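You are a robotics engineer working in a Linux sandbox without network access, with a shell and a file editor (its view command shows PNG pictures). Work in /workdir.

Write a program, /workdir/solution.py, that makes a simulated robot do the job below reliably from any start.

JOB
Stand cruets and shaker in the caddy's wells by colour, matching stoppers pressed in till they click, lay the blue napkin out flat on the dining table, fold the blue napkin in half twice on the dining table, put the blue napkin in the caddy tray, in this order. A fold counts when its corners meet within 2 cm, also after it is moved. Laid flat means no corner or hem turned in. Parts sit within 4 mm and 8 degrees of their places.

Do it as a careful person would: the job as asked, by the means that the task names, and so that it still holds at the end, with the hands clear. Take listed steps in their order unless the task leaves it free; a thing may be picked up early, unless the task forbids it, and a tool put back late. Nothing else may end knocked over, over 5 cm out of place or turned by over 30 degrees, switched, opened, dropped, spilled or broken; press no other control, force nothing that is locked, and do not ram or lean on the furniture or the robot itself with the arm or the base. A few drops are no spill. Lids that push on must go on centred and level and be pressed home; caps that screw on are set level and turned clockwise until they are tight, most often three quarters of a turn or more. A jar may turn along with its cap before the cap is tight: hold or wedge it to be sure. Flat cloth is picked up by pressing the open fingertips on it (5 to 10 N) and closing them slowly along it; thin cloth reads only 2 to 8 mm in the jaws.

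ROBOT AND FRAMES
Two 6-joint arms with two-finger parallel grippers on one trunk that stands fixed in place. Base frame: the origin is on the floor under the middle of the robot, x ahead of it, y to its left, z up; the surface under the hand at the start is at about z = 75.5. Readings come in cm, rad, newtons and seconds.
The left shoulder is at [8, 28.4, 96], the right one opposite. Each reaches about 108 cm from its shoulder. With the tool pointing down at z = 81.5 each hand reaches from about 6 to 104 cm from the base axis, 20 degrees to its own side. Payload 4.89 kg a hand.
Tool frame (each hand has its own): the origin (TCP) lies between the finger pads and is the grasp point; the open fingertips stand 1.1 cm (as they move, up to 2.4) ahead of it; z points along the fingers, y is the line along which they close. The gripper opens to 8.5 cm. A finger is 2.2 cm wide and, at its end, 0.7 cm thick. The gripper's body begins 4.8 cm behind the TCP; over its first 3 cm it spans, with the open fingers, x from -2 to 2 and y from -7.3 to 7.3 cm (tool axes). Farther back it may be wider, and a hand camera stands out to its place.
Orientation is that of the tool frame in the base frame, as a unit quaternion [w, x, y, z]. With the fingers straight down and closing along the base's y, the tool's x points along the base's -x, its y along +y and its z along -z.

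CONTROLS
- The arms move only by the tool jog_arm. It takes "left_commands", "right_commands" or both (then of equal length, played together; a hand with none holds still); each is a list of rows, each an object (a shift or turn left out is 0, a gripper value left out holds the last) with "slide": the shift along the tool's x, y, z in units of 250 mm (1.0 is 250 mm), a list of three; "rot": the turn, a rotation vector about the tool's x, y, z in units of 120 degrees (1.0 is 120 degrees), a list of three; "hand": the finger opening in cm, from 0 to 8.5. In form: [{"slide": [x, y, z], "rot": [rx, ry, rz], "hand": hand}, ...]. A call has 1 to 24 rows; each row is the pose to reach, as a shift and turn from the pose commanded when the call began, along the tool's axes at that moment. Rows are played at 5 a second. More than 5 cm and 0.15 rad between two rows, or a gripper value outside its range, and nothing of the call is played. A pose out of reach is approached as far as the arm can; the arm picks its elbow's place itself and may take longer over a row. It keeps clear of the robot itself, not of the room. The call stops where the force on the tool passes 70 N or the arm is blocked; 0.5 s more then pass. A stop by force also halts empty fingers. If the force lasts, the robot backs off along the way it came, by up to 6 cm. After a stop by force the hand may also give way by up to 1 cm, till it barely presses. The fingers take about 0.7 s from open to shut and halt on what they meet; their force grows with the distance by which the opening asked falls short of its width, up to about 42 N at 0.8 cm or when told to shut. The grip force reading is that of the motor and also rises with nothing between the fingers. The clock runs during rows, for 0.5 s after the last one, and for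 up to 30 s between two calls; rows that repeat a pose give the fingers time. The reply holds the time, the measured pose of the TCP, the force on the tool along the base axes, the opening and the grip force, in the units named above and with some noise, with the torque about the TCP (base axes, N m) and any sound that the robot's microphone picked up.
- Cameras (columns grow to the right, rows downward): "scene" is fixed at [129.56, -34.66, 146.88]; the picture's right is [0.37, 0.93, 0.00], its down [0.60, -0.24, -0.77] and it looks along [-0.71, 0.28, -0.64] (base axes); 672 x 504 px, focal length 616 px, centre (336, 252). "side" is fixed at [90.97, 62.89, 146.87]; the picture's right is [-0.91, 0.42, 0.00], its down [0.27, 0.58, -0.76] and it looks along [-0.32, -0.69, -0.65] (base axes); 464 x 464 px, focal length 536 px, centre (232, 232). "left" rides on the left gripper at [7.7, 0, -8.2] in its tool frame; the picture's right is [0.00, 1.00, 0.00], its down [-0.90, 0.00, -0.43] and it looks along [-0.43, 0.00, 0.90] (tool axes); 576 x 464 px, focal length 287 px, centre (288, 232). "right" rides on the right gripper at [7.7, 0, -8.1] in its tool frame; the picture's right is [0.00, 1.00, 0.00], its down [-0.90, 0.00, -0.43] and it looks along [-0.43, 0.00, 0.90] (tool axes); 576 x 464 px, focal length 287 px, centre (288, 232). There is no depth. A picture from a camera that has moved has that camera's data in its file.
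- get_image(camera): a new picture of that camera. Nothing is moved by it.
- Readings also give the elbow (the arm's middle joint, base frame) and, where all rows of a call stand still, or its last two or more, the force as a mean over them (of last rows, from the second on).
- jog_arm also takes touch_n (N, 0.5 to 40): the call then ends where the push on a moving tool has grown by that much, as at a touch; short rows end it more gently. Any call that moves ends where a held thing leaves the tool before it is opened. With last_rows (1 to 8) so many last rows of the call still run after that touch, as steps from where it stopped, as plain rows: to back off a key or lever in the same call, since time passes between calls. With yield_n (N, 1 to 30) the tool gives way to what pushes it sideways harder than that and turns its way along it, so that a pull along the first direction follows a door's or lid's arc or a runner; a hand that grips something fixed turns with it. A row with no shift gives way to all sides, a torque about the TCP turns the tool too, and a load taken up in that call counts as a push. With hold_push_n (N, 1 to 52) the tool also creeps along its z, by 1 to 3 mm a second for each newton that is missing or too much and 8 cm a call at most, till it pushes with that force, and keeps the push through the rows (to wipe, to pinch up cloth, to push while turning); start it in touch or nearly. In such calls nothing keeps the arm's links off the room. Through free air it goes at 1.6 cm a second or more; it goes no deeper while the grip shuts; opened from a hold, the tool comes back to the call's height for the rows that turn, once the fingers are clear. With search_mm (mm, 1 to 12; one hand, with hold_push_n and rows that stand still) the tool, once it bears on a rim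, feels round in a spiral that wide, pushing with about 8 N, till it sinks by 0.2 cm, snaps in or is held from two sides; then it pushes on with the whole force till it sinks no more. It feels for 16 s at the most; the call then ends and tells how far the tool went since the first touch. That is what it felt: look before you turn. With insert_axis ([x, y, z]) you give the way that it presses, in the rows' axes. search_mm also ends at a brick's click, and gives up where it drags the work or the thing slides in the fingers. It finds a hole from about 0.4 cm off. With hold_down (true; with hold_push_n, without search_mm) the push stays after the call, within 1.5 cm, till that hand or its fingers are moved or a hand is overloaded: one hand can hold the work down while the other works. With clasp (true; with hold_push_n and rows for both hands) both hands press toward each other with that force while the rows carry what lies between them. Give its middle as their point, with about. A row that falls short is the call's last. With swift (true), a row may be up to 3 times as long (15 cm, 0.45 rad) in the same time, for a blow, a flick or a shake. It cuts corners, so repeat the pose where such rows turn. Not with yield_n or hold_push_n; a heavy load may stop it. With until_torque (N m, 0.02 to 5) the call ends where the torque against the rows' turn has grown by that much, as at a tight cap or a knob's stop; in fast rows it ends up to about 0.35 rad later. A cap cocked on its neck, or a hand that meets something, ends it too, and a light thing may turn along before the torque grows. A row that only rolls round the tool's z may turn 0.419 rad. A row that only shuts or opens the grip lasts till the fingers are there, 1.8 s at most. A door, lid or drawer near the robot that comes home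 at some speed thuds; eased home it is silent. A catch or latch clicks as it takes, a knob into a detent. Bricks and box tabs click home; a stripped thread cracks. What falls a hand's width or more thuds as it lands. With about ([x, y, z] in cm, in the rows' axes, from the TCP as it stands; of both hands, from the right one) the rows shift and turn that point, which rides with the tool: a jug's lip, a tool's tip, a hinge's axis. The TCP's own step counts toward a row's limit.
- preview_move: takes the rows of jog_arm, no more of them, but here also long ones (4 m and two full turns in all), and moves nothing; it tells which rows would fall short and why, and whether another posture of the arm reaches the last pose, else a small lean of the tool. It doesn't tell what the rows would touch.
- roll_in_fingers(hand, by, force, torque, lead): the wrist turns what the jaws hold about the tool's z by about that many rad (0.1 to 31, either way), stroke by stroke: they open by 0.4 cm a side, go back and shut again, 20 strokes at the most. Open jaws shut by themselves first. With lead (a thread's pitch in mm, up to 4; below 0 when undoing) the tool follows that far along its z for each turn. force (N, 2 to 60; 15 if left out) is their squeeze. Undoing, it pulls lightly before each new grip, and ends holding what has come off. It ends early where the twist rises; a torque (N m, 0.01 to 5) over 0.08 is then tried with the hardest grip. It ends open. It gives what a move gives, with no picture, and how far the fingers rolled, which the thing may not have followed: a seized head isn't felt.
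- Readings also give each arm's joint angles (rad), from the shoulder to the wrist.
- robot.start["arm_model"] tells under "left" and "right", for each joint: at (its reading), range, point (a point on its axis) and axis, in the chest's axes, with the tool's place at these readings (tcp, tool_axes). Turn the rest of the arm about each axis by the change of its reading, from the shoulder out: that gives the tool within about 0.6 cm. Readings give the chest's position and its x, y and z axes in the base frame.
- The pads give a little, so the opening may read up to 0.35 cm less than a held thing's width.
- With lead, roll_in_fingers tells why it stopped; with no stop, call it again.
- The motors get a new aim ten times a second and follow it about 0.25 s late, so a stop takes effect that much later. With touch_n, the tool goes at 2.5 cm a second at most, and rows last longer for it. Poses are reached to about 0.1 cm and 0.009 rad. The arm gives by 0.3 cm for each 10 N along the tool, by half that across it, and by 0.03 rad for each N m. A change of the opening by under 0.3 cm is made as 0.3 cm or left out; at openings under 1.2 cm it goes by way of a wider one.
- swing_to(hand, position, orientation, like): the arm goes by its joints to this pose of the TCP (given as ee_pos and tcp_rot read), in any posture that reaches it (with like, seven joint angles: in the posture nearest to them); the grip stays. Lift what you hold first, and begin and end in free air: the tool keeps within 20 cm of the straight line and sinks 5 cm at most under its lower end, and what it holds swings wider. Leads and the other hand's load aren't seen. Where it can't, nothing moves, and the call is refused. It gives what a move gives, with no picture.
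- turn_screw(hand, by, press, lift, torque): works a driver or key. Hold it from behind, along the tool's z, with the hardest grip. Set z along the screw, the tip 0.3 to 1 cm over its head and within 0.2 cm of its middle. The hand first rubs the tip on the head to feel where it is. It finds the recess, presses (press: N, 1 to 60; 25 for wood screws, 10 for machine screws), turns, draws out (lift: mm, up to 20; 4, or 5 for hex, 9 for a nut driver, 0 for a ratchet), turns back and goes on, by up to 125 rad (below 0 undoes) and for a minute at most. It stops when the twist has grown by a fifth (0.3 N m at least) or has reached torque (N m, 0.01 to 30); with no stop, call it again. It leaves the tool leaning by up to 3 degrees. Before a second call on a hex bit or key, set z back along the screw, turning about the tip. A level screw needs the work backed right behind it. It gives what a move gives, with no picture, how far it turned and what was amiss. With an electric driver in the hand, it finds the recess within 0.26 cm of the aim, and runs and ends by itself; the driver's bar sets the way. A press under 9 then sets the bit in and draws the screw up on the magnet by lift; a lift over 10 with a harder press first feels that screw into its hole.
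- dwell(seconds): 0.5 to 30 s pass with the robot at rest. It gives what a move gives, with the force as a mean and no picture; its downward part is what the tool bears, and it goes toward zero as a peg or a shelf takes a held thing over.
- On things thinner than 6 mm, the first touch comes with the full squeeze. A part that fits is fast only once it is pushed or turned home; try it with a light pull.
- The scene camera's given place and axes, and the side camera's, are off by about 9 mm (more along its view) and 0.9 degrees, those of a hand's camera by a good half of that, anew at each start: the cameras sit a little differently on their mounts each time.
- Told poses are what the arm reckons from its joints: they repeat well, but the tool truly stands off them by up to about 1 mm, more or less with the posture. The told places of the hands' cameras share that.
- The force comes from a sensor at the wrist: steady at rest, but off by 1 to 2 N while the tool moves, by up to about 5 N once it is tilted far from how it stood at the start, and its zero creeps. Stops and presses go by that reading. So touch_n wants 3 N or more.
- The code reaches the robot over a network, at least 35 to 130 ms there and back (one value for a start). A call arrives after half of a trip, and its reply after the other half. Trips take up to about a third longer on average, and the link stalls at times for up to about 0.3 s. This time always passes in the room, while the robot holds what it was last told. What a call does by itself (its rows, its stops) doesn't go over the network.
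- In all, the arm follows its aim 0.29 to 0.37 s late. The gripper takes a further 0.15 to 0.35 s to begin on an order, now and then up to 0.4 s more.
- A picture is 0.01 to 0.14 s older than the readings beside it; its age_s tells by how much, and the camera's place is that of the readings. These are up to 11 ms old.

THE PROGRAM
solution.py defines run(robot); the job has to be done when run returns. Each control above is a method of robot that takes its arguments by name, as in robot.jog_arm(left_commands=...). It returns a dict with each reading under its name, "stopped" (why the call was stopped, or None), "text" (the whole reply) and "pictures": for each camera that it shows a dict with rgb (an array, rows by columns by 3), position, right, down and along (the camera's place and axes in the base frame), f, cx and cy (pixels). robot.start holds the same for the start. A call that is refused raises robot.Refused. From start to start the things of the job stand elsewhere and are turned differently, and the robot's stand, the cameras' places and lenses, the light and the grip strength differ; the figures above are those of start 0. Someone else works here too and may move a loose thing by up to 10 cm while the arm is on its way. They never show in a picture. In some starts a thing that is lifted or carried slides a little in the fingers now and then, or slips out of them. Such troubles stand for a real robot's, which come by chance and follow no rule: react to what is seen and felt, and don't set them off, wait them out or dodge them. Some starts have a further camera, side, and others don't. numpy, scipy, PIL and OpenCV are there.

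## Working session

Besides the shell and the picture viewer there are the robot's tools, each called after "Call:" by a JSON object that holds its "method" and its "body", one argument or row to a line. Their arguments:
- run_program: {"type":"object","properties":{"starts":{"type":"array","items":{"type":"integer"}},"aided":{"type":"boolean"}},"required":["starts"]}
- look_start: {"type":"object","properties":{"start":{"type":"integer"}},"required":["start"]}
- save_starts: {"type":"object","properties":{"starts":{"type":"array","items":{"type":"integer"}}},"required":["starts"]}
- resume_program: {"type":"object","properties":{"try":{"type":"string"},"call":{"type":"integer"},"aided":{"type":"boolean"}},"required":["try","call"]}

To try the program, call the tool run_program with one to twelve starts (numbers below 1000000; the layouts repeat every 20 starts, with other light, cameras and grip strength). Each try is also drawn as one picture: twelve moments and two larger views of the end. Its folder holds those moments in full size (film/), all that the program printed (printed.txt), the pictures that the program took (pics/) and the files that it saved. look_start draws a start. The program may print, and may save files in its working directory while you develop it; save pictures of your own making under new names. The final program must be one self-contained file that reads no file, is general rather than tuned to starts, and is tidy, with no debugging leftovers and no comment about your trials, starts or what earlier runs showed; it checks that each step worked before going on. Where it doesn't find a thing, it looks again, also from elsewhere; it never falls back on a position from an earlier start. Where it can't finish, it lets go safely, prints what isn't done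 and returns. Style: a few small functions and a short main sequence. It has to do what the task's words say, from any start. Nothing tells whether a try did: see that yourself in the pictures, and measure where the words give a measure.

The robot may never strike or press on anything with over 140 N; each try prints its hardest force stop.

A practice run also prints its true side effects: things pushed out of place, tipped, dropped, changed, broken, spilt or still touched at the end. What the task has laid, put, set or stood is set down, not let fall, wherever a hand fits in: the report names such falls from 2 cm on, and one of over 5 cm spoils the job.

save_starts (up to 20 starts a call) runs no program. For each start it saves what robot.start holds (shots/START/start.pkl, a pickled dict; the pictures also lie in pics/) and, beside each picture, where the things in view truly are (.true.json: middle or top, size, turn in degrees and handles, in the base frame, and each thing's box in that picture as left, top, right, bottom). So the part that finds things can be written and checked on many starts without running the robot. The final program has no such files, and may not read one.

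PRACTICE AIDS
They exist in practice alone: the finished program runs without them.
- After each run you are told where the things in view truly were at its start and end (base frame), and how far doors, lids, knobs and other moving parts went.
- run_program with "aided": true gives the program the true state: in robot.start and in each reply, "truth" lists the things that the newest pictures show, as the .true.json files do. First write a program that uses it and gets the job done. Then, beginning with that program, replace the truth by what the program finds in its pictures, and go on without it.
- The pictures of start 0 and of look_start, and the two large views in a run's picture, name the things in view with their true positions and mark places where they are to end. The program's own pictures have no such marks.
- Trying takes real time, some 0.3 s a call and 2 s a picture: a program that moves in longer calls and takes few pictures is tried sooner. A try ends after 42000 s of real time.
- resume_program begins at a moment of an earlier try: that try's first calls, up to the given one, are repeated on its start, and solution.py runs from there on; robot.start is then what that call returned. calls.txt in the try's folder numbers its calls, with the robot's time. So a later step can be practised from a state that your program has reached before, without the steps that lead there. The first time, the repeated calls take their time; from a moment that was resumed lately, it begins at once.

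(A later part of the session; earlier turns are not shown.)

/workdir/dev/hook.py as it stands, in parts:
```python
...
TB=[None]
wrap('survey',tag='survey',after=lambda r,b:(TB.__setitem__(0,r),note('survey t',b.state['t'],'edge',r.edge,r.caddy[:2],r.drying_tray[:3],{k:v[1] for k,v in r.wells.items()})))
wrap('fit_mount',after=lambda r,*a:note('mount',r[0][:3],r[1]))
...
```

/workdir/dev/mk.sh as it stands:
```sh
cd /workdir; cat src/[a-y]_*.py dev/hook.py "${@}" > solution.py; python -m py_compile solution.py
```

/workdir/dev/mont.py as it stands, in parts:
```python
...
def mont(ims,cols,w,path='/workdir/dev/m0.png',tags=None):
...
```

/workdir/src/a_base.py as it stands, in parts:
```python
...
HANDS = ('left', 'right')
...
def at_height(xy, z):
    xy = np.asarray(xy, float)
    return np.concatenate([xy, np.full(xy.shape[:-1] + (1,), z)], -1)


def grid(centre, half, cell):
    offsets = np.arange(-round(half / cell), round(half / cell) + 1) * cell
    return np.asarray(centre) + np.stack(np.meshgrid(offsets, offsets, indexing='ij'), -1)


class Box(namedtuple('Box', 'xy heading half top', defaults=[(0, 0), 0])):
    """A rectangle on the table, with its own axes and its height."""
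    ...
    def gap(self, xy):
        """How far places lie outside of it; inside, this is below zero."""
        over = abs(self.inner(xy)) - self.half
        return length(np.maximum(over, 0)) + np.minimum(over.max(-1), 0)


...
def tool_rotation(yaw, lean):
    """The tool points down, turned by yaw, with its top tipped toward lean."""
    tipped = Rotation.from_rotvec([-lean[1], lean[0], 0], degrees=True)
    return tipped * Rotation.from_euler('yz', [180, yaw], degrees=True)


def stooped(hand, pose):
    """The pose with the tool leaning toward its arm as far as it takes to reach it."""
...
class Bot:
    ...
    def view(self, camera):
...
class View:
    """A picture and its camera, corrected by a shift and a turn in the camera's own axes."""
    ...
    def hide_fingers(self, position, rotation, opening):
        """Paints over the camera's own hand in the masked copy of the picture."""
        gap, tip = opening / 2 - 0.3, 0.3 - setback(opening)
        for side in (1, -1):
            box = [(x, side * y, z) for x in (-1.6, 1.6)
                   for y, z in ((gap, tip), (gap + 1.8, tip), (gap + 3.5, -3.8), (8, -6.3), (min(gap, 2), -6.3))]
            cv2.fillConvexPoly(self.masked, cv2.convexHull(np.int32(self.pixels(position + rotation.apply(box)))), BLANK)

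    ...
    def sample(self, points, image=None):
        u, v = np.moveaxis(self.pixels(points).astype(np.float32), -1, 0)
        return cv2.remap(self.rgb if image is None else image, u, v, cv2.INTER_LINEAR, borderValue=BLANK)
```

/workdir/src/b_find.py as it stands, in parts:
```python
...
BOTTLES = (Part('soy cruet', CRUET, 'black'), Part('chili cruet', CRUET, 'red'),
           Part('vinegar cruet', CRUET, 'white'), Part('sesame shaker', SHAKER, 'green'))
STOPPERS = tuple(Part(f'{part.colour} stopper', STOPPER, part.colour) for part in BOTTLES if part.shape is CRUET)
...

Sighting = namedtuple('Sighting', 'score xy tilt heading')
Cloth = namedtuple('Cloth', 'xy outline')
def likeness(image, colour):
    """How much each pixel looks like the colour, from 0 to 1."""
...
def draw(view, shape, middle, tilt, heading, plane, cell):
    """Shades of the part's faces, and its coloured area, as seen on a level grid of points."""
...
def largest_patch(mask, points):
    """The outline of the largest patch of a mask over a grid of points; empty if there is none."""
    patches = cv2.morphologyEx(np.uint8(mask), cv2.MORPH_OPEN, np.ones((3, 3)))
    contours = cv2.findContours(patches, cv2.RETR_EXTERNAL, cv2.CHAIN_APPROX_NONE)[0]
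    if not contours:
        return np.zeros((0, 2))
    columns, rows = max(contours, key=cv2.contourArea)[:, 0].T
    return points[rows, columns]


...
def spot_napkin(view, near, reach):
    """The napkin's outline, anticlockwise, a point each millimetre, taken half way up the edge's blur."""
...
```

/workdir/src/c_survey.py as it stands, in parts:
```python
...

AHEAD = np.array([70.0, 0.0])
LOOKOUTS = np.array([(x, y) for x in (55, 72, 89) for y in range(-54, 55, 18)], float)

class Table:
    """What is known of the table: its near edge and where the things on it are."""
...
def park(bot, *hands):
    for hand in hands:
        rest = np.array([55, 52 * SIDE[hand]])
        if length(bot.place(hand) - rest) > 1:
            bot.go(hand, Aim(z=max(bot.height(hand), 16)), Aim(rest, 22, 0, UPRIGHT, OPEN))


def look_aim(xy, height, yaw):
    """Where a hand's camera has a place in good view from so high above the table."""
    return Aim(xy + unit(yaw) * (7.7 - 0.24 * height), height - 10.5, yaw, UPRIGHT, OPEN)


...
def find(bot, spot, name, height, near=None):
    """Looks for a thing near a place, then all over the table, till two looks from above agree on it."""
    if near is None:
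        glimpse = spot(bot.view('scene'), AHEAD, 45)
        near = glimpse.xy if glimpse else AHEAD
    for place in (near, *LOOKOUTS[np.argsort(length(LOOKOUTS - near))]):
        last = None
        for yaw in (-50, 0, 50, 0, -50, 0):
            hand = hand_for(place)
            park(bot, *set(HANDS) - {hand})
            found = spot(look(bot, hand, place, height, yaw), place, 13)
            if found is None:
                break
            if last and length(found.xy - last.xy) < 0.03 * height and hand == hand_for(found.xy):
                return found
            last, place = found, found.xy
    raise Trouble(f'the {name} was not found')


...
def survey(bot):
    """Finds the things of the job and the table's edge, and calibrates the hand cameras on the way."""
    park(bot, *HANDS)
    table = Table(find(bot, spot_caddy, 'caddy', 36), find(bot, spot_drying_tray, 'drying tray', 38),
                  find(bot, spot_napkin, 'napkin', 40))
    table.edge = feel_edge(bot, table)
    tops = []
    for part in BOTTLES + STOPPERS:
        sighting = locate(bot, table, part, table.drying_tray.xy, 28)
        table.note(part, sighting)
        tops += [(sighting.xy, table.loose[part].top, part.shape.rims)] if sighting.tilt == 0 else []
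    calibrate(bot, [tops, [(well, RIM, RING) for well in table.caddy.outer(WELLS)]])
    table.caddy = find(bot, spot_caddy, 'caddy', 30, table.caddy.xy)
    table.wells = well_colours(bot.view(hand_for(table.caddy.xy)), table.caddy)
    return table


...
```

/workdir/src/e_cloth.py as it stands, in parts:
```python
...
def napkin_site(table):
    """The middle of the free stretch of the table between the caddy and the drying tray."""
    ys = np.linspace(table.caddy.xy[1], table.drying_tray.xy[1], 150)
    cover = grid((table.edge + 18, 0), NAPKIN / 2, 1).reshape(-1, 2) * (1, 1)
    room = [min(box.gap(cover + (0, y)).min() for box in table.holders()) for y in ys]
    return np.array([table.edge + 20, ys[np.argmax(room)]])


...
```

Call:
{"method": "run_program", "body": {
  "starts": [1,4],
  "aided": true
}}

```text
start 1: the program ran to its end; ended at 970 s after 411 calls; force stops 0; side effects: none; picture: runs/036_start1/film.png
truly, at the start (base frame, cm): table caddy middle [66.2, -32.2, 77.0], turned -87.0 degrees; soy cruet middle [66.9, 27.5, 80.0], turned -94.0 degrees; vinegar cruet middle [75.1, 35.9, 80.0], turned -94.0 degrees; chili cruet middle [74.4, 26.9, 80.0], turned -94.0 degrees; sesame shaker middle [67.6, 36.5, 79.2], turned -94.0 degrees; black stopper middle [60.2, 38.0, 77.0], turned -94.0 degrees; white stopper middle [59.4, 27.0, 77.0], turned -94.0 degrees; red stopper middle [59.8, 32.5, 77.0], turned -94.0 degrees; blue napkin middle [66.5, 2.1, 77.4], its own corners [[57.6, -4.1, 75.7], [60.0, 4.9, 75.6], [64.3, 16.3, 77.3], [77.2, -3.7, 75.6]], 33% lying open; dining table top [85.0, 0.0, 75.5], turned 90.0 degrees; caddy tray top [63.1, -32.3, 76.1], turned -87.0 degrees; yellow drying tray middle [66.8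, 32.0, 76.0], turned -94.0 degrees
truly, at the end (base frame, cm): table caddy middle [66.2, -31.5, 77.0], turned -89.0 degrees; soy cruet middle [76.4, -23.6, 80.1], turned -93.0 degrees; vinegar cruet middle [76.4, -28.7, 80.1], turned -97.0 degrees; chili cruet middle [76.5, -34.0, 80.1], turned -96.0 degrees; sesame shaker middle [76.6, -39.2, 79.3], turned -90.0 degrees; black stopper middle [76.4, -23.6, 84.3], turned -94.0 degrees; white stopper middle [76.4, -28.7, 84.3], turned -92.0 degrees; red stopper middle [76.5, -34.0, 84.3], turned -91.0 degrees; blue napkin middle [61.9, -32.5, 76.4], its own corners [[54.9, -39.1, 76.3], [55.2, -38.7, 76.5], [55.4, -39.0, 77.0], [54.6, -39.0, 76.2]], 26% lying open; dining table top [85.0, 0.0, 75.5], turned 90.0 degrees; caddy tray top [63.1, -31.6, 76.1], turned -89.0 degrees; yellow drying tray middle [66.8, 32.0, 76.0], turned -94.0 degrees

start 4: the program ran to its end; ended at 105 s after 53 calls; force stops 0; side effects: none; picture: runs/036_start4/film.png
truly, at the start (base frame, cm): table caddy middle [65.8, -36.9, 77.0], turned -92.0 degrees; soy cruet middle [65.0, 22.8, 80.0], turned -93.0 degrees; vinegar cruet middle [72.9, 31.5, 80.0], turned -93.0 degrees; chili cruet middle [72.5, 22.5, 80.0], turned -93.0 degrees; sesame shaker middle [65.4, 31.8, 79.2], turned -93.0 degrees; black stopper middle [57.9, 33.2, 77.0], turned -93.0 degrees; white stopper middle [57.4, 22.2, 77.0], turned -93.0 degrees; red stopper middle [57.7, 27.7, 77.0], turned -93.0 degrees; blue napkin middle [66.5, -2.9, 77.4], its own corners [[57.6, -9.1, 75.7], [60.0, -0.1, 75.6], [64.3, 11.3, 77.3], [77.2, -8.7, 75.6]], 33% lying open; dining table top [85.0, -5.0, 75.5], turned 90.0 degrees; caddy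 tray top [62.7, -36.8, 76.1], turned -92.0 degrees; yellow drying tray middle [64.7, 27.4, 76.0], turned -93.0 degrees
truly, at the end (base frame, cm): table caddy middle [65.8, -36.9, 77.0], turned -92.0 degrees; soy cruet middle [65.0, 22.8, 80.0], turned -93.0 degrees; vinegar cruet middle [72.9, 31.5, 80.0], turned -93.0 degrees; chili cruet middle [72.5, 22.5, 80.0], turned -93.0 degrees; sesame shaker middle [65.4, 31.8, 79.2], turned -93.0 degrees; black stopper middle [57.9, 33.2, 77.0], turned -93.0 degrees; white stopper middle [57.4, 22.2, 77.0], turned -93.0 degrees; red stopper middle [57.7, 27.7, 77.0], turned -93.0 degrees; blue napkin middle [66.5, -2.9, 77.4], its own corners [[57.6, -9.1, 75.7], [60.0, -0.1, 75.6], [64.3, 11.3, 77.3], [77.2, -8.7, 75.6]], 33% lying open; dining table top [85.0, -5.0, 75.5], turned 90.0 degrees; caddy tray top [62.7, -36.8, 76.1], turned -92.0 degrees; yellow drying tray middle [64.7, 27.4, 76.0], turned -93.0 degrees
Stopped because an arm did not get to where it was sent. Not done: bottles in their wells and stoppered; napkin laid flat; napkin folded twice; napkin in the caddy.
```

```bash
cd /workdir && cat runs/036_start1/notes.txt; echo; cat runs/036_start4/notes.txt
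```

```text
  72 mount [0.15, 0.23, -0.1] 0.95
  72 mount [-0.31, 0.07, -0.07] 1.0
  78 survey t 135.9 edge 42.43 (array([ 62.8 , -32.34]), np.float64(3.0)) (array([66.31302559, 32.34142851]), -3.5763397216796875, array([12.33842532,  9.95557452])) {'black': np.float64(7.800000000000001), 'red': np.float64(-2.6), 'white': np.float64(2.6), 'green': np.float64(-7.800000000000001)}
  83 soy cruet left 0.35 [66.86, 27.46] 0 0 ([-0.04, -0.04], 0)
  96 soy cruet right 0.29 [64.43, -15.12] 0 0 ([-0.07, -0.02], 0)
 107    in True -0.08 [0.11, -0.01] 
 114 chili cruet left 0.42 [74.34, 26.91] 0 0 ([-0.06, 0.01], 0)
 127 chili cruet right 0.54 [64.79, -14.88] 0 0 ([-0.11, -0.08], 0)
 137    in True 0.02 [-0.04, 0.0] 
 144 sesame shaker left 0.33 [67.55, 36.46] 0 0 ([-0.05, -0.04], 0)
 157 sesame shaker right 0.46 [63.67, -14.78] 0 0 ([-0.13, -0.08], 0)
 165    in True 0.05 [0.09, -0.03] 
 172 vinegar cruet left 0.56 [75.03, 35.9] 0 0 ([-0.07, -0.0], 0)
 185 vinegar cruet right 0.63 [63.81, -14.78] 0 0 ([-0.09, -0.08], 0)
 194    in True -0.05 [0.05, 0.07] 
 201 white stopper left 0.68 [59.39, 26.98] 0 0 ([-0.01, -0.02], 0)
 214 white stopper right 0.70 [63.92, -14.77] 0 0 ([0.02, -0.07], 0)
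 224    in True 0.12 [0.06, 0.04] 
 228    press snap
 235 red stopper left 0.53 [59.75, 32.48] 0 0 ([-0.05, -0.02], 0)
 248 red stopper right 0.61 [63.79, -14.66] 0 0 ([-0.01, -0.06], 0)
 256    in True 0.24 [0.02, 0.02] 
 258    press snap
 265 black stopper left 0.56 [60.03, 37.96] 0 0 ([-0.17, -0.04], 0)
 278 black stopper right 0.46 [63.83, -14.58] 0 0 ([-0.07, -0.08], 0)
 288    in True 0.06 [0.02, -0.02] 
 291    press snap
 297 nap t 678 area 0.33 flaw 10.32 [19.18, 24.84] [69.5, 3.16]
 297    true open 0.33 diag 21.53 19.23
 301    gather [('l', [67.0, 15.0], 0.16), ('r', [75.0, -1.0], 0.21)]
 315 nap t 726 area 0.92 flaw 1.26 [28.24, 29.58] [61.82, -1.7]
 315    true open 0.92 diag 38.69 39.26
 330 nap t 763 area 0.95 flaw 0.84 [29.37, 29.49] [62.47, -1.12]
 330    true open 0.95 diag 40.35 40.14
 345 nap t 802 area 0.98 flaw 0.78 [29.95, 29.66] [62.57, -1.06]
 345    true open 0.99 diag 42.11 41.12
 349    gather [('l', [49.0, 9.0], 0.21), ('r', [52.0, -15.0], 0.0)]
 356 nap t 832 area 0.97 flaw 1.14 [29.68, 29.87] [61.03, -0.95]
 356    true open 0.97 diag 42.09 39.75
 366 nap t 855 area 1.0 flaw 0.5 [29.78, 29.87] [61.23, -0.95]
 366    true open 1.0 diag 42.05 41.35
 370    gather [('l', [59.0, 12.0], 0.21), ('r', [64.0, -13.0], 0.21)]
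 377    pre R [-0.63, -14.1, -0.2, -0.53, -13.6, -0.4] L [-0.63, 15.5, 0.4, -0.53, 16.1, -0.2]
 381    scoop 0.21 [-0.1, 0.9, 1.3]
 381    post R [-0.73, -14.0, -0.3, -0.53, -13.6, -0.5] L [-0.53, 15.3, 1.6, -0.33, 15.9, 1.2]
 391 nap t 926 area 0.25 flaw 0.93 [15.62, 14.93] [49.23, -7.0]
 391    true MAX 1.4 [[-0.2, -0.1], [0.1, 0.2], [0.3, -0.4], [-0.1, 0.3]] x -0.51 top 77.2
 391    pre MAX 1.4 [[-0.2, -0.1], [0.1, 0.2], [0.3, -0.4], [-0.1, 0.3]] x -0.51 top 77.2
 395    scoop 0.28 [-1.4, 0.7, 1.5]
 395    post MAX 1.2 [[-0.2, -0.1], [0.1, 0.1], [0.3, -0.3], [-0.2, 0.4]] x -0.53 top 77.2
 410 nap t 968 area 0.26 flaw 0.66 [15.71, 15.12] [62.35, -32.51]
 410    true MAX 1.1 [[-0.1, -0.1], [0.2, 0.2], [0.4, -0.0], [-0.4, -0.0]] x 12.59 top 77.5

  18 TROUBLE an arm did not get to where it was sent
  35 TROUBLE an arm did not get to where it was sent
  52 TROUBLE an arm did not get to where it was sent
```

View /workdir/runs/036_start1/film.png

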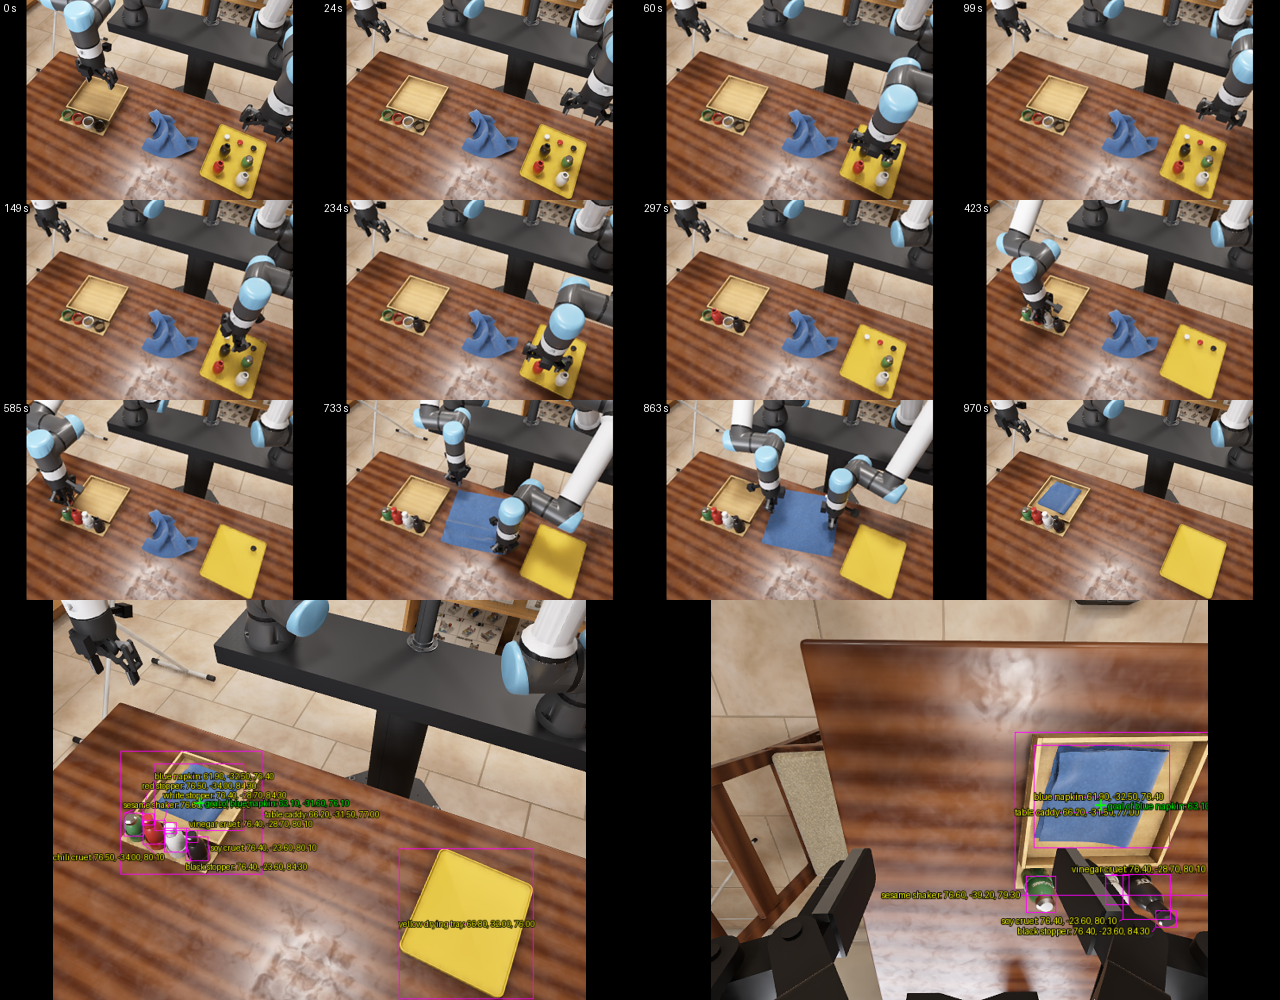

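```bash
cd /workdir && ls runs/036_start4 && head -24 runs/036_start4/calls.txt | cut -c1-220; echo; sed -n 14,24p runs/036_start1/calls.txt | cut -c1-220
```

```text
calls.txt
film
film.png
log.pkl
notes.txt
pics
printed.txt
solution.py
1 2.7 s jog_arm
2 5.1 s jog_arm
3 5.2 s get_image
4 10.3 s jog_arm
5 10.4 s get_image
6 14.8 s jog_arm
7 14.9 s get_image
8 16.6 s get_image
9 18.6 s jog_arm
10 21.2 s jog_arm
11 21.3 s get_image
12 23.9 s jog_arm
13 24.0 s get_image
14 24.1 s get_image
15 26.8 s jog_arm
16 31.9 s jog_arm
17 32.0 s get_image
18 33.3 s jog_arm
19 38.3 s jog_arm
20 38.4 s get_image
21 43.7 s jog_arm
22 43.8 s get_image
23 47.9 s jog_arm
24 48.0 s get_image

14 23.8 s get_image
15 26.1 s jog_arm
16 30.3 s jog_arm
17 30.3 s get_image
18 32.9 s jog_arm
19 33.0 s get_image
20 36.7 s jog_arm
21 39.6 s jog_arm
22 42.0 s jog_arm
23 43.8 s jog_arm
24 47.7 s jog_arm
```

```bash
cd /workdir && cat > dev/ev.py <<'EOF'
import sys,pickle,glob,time; sys.path.insert(0,'/workdir/dev')
from mont import *
import os
for f in sorted(glob.glob('/workdir/src/[a-y]_*.py')): exec(compile(open(f).read(),f,'exec'))
cv2.setNumThreads(1)
PARTS={p.name:p for p in BOTTLES+STOPPERS}
def mkview(p,mount=None):
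    v=View(p,p.get('mount',np.zeros(6)) if mount is None else mount)
    if 'posture' in p: v.hide_fingers(p['posture'][:3],tool_rotation(p['posture'][3],p['posture'][4:]),p['w'])
    return v
def load(r): return pickle.load(open(glob.glob(f'/workdir/runs/{r}*/log.pkl')[0],'rb'))
def crop(v,xy,z,s=None,shape=None,half=6):
    G=at_height(grid(xy,half,half/60),z); im=v.sample(G).copy()
    if s is not None:
        sh,_=draw(v,shape,at_height(s.xy,z),s.tilt,s.heading,G,half/60)
        e=(cv2.dilate(sh,np.ones((2,2)))!=cv2.erode(sh,np.ones((2,2)))); im[e]=im[e]//2+[0,127,127]
    return im
EOF
cat dev/mont.py; cd dev; python - <<'EOF'
from ev import *
for r in ('036_start4','036_start1'):
  L=load(r)
  for p in L[:9]: print(p['n'],p['cam'],np.round(p.get('posture',[0]),1))
L=load('036_start4')
p=[p for p in L if p['n']==17][0]; v=mkview(p); c=spot_napkin(v,np.array([68,-3.]),13); print(c.xy, look_aim(c.xy,40,0), stooped('right',np.r_[look_aim(c.xy,40,0).xy,29.5,0,0,0]))
EOF
```

```text
import sys,cv2,numpy as np
def mont(ims,cols,w,path='/workdir/dev/m0.png',tags=None):
    out=[]
    for i,im in enumerate(ims):
        if im.ndim==2: im=np.dstack([im]*3)
        h=int(round(w*ims[0].shape[0]/ims[0].shape[1]))
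        im=cv2.resize(np.ascontiguousarray(im).astype(np.uint8),(w,h),interpolation=cv2.INTER_AREA if im.shape[1]>w else cv2.INTER_CUBIC)
        if tags: cv2.putText(im,str(tags[i]),(3,13),0,0.45,(0,0,0),3); cv2.putText(im,str(tags[i]),(3,13),0,0.45,(255,255,0),1)
        out.append(im)
    while len(out)%cols: out.append(out[0]*0)
    cv2.imwrite(path,np.vstack([np.hstack(out[i:i+cols]) for i in range(0,len(out),cols)])[...,::-1])
3 scene [0]
5 right [ 64.7 -34.8  25.4 -50.3  -0.1   0.2]
7 right [ 61.9 -36.9  25.5   0.1  -0.1  -0.2]
8 scene [0]
11 left [ 65.9  28.1  27.4 -50.2   0.3   0. ]
13 left [63.1 27.2 27.5  0.1  0.  -0.1]
14 scene [0]
17 right [ 17.9  14.9  29.6 -50.2  -0.   -0.1]
20 scene [0]
3 scene [0]
5 right [ 61.6 -31.6  25.5 -50.1  -0.2   0.2]
7 right [ 61.9 -32.4  25.5   0.   -0.1   0. ]
8 scene [0]
11 left [ 64.5  33.4  27.5 -50.1  -0.2  -0.1]
13 left [65.3 32.5 27.5 -0.2  0.1  0.1]
14 scene [0]
17 right [ 65.    5.3  29.6 -49.8  -0.1   0.3]
19 right [65.9  3.1 29.6 -0.2  0.2 -0.2]Traceback (most recent call last):
  File "<stdin>", line 6, in <module>
AttributeError: 'NoneType' object has no attribute 'xy'
```

```bash
cd /workdir/dev; python - <<'EOF'
from ev import *
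L=load('036_start4')
p=[p for p in L if p['n']==14][0]; v=mkview(p)
G=at_height(grid(AHEAD,63,0.3)[::-1,::-1],0.2); im=v.sample(G)
mont([im,255*likeness(im,'blue')],2,400)
EOF
```

```text
(no output)
```

View /workdir/dev/m0.png

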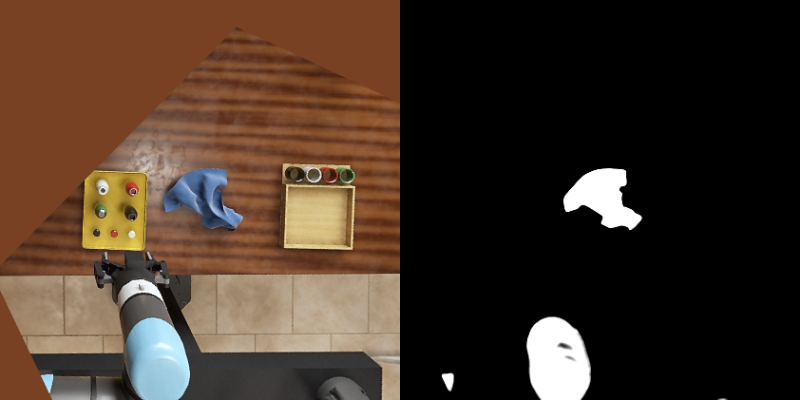

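```bash
cd /workdir && python - <<'EOF'
import re
def sub(f,a,b,n=1):
    s=open(f).read(); assert s.count(a)>=1,(f,a); open(f,'w').write(s.replace(a,b) if n==0 else s.replace(a,b,n))
sub('src/b_find.py',"Sighting = namedtuple(","WORKSPACE = Box(np.array([70.0, 0.0]), 0, np.array([35, 65]))\n\nSighting = namedtuple(")
sub('src/b_find.py',"patches = cv2.morphologyEx(np.uint8(mask), cv2.MORPH_OPEN","patches = cv2.morphologyEx(np.uint8(mask & (WORKSPACE.gap(points) < 0)), cv2.MORPH_OPEN")
sub('src/c_survey.py',"AHEAD = np.array([70.0, 0.0])\n","")
sub('src/c_survey.py',"""        glimpse = spot(bot.view('scene'), AHEAD, 45)
        near = glimpse.xy if glimpse else AHEAD
""","""        park(bot, *HANDS)
        near = (spot(bot.view('scene'), WORKSPACE.xy, 45) or WORKSPACE).xy
""")
sub('src/c_survey.py',"            if found is None:\n                break","            if found is None or WORKSPACE.gap(found.xy) > 0:\n                break")
sub('src/c_survey.py',"    park(bot, *HANDS)\n    table = Table(","    table = Table(")
sub('src/e_cloth.py'," * (1, 1)","")
sub('dev/hook.py',"r.caddy[:2],r.drying_tray[:3],{k:v[1] for k,v in r.wells.items()})","r.caddy.xy,float(r.caddy.heading),r.drying_tray.xy,2*r.drying_tray.half,''.join(sorted(r.wells,key=lambda k:r.wells[k][1])))")
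EOF
cat > dev/nt.sh <<'EOF'
# compact notes: nt.sh RUN
for d in $(ls -d /workdir/runs/$1_start* | sort -t t -k3 -n); do echo "== $(basename $d)"; awk '
/ mount /{ if ($NF<0.85) print; next }
/ (left|right) 0\.[0-9][0-9] \[/{ n[$2 $3]++; if (n[$2 $3]>2 || $8!=0) print; next }
/in True/{ if ($4>0.3 || $4<-0.3) print; next }
/press snap/{next}
/ true /{ $1=""; $2=""; printf "      |%s\n", $0; next }
/ post /{next}
/pre MAX/{next}
{print}' $d/notes.txt; done
EOF
sh dev/mk.sh
```

```text
(no output)
```

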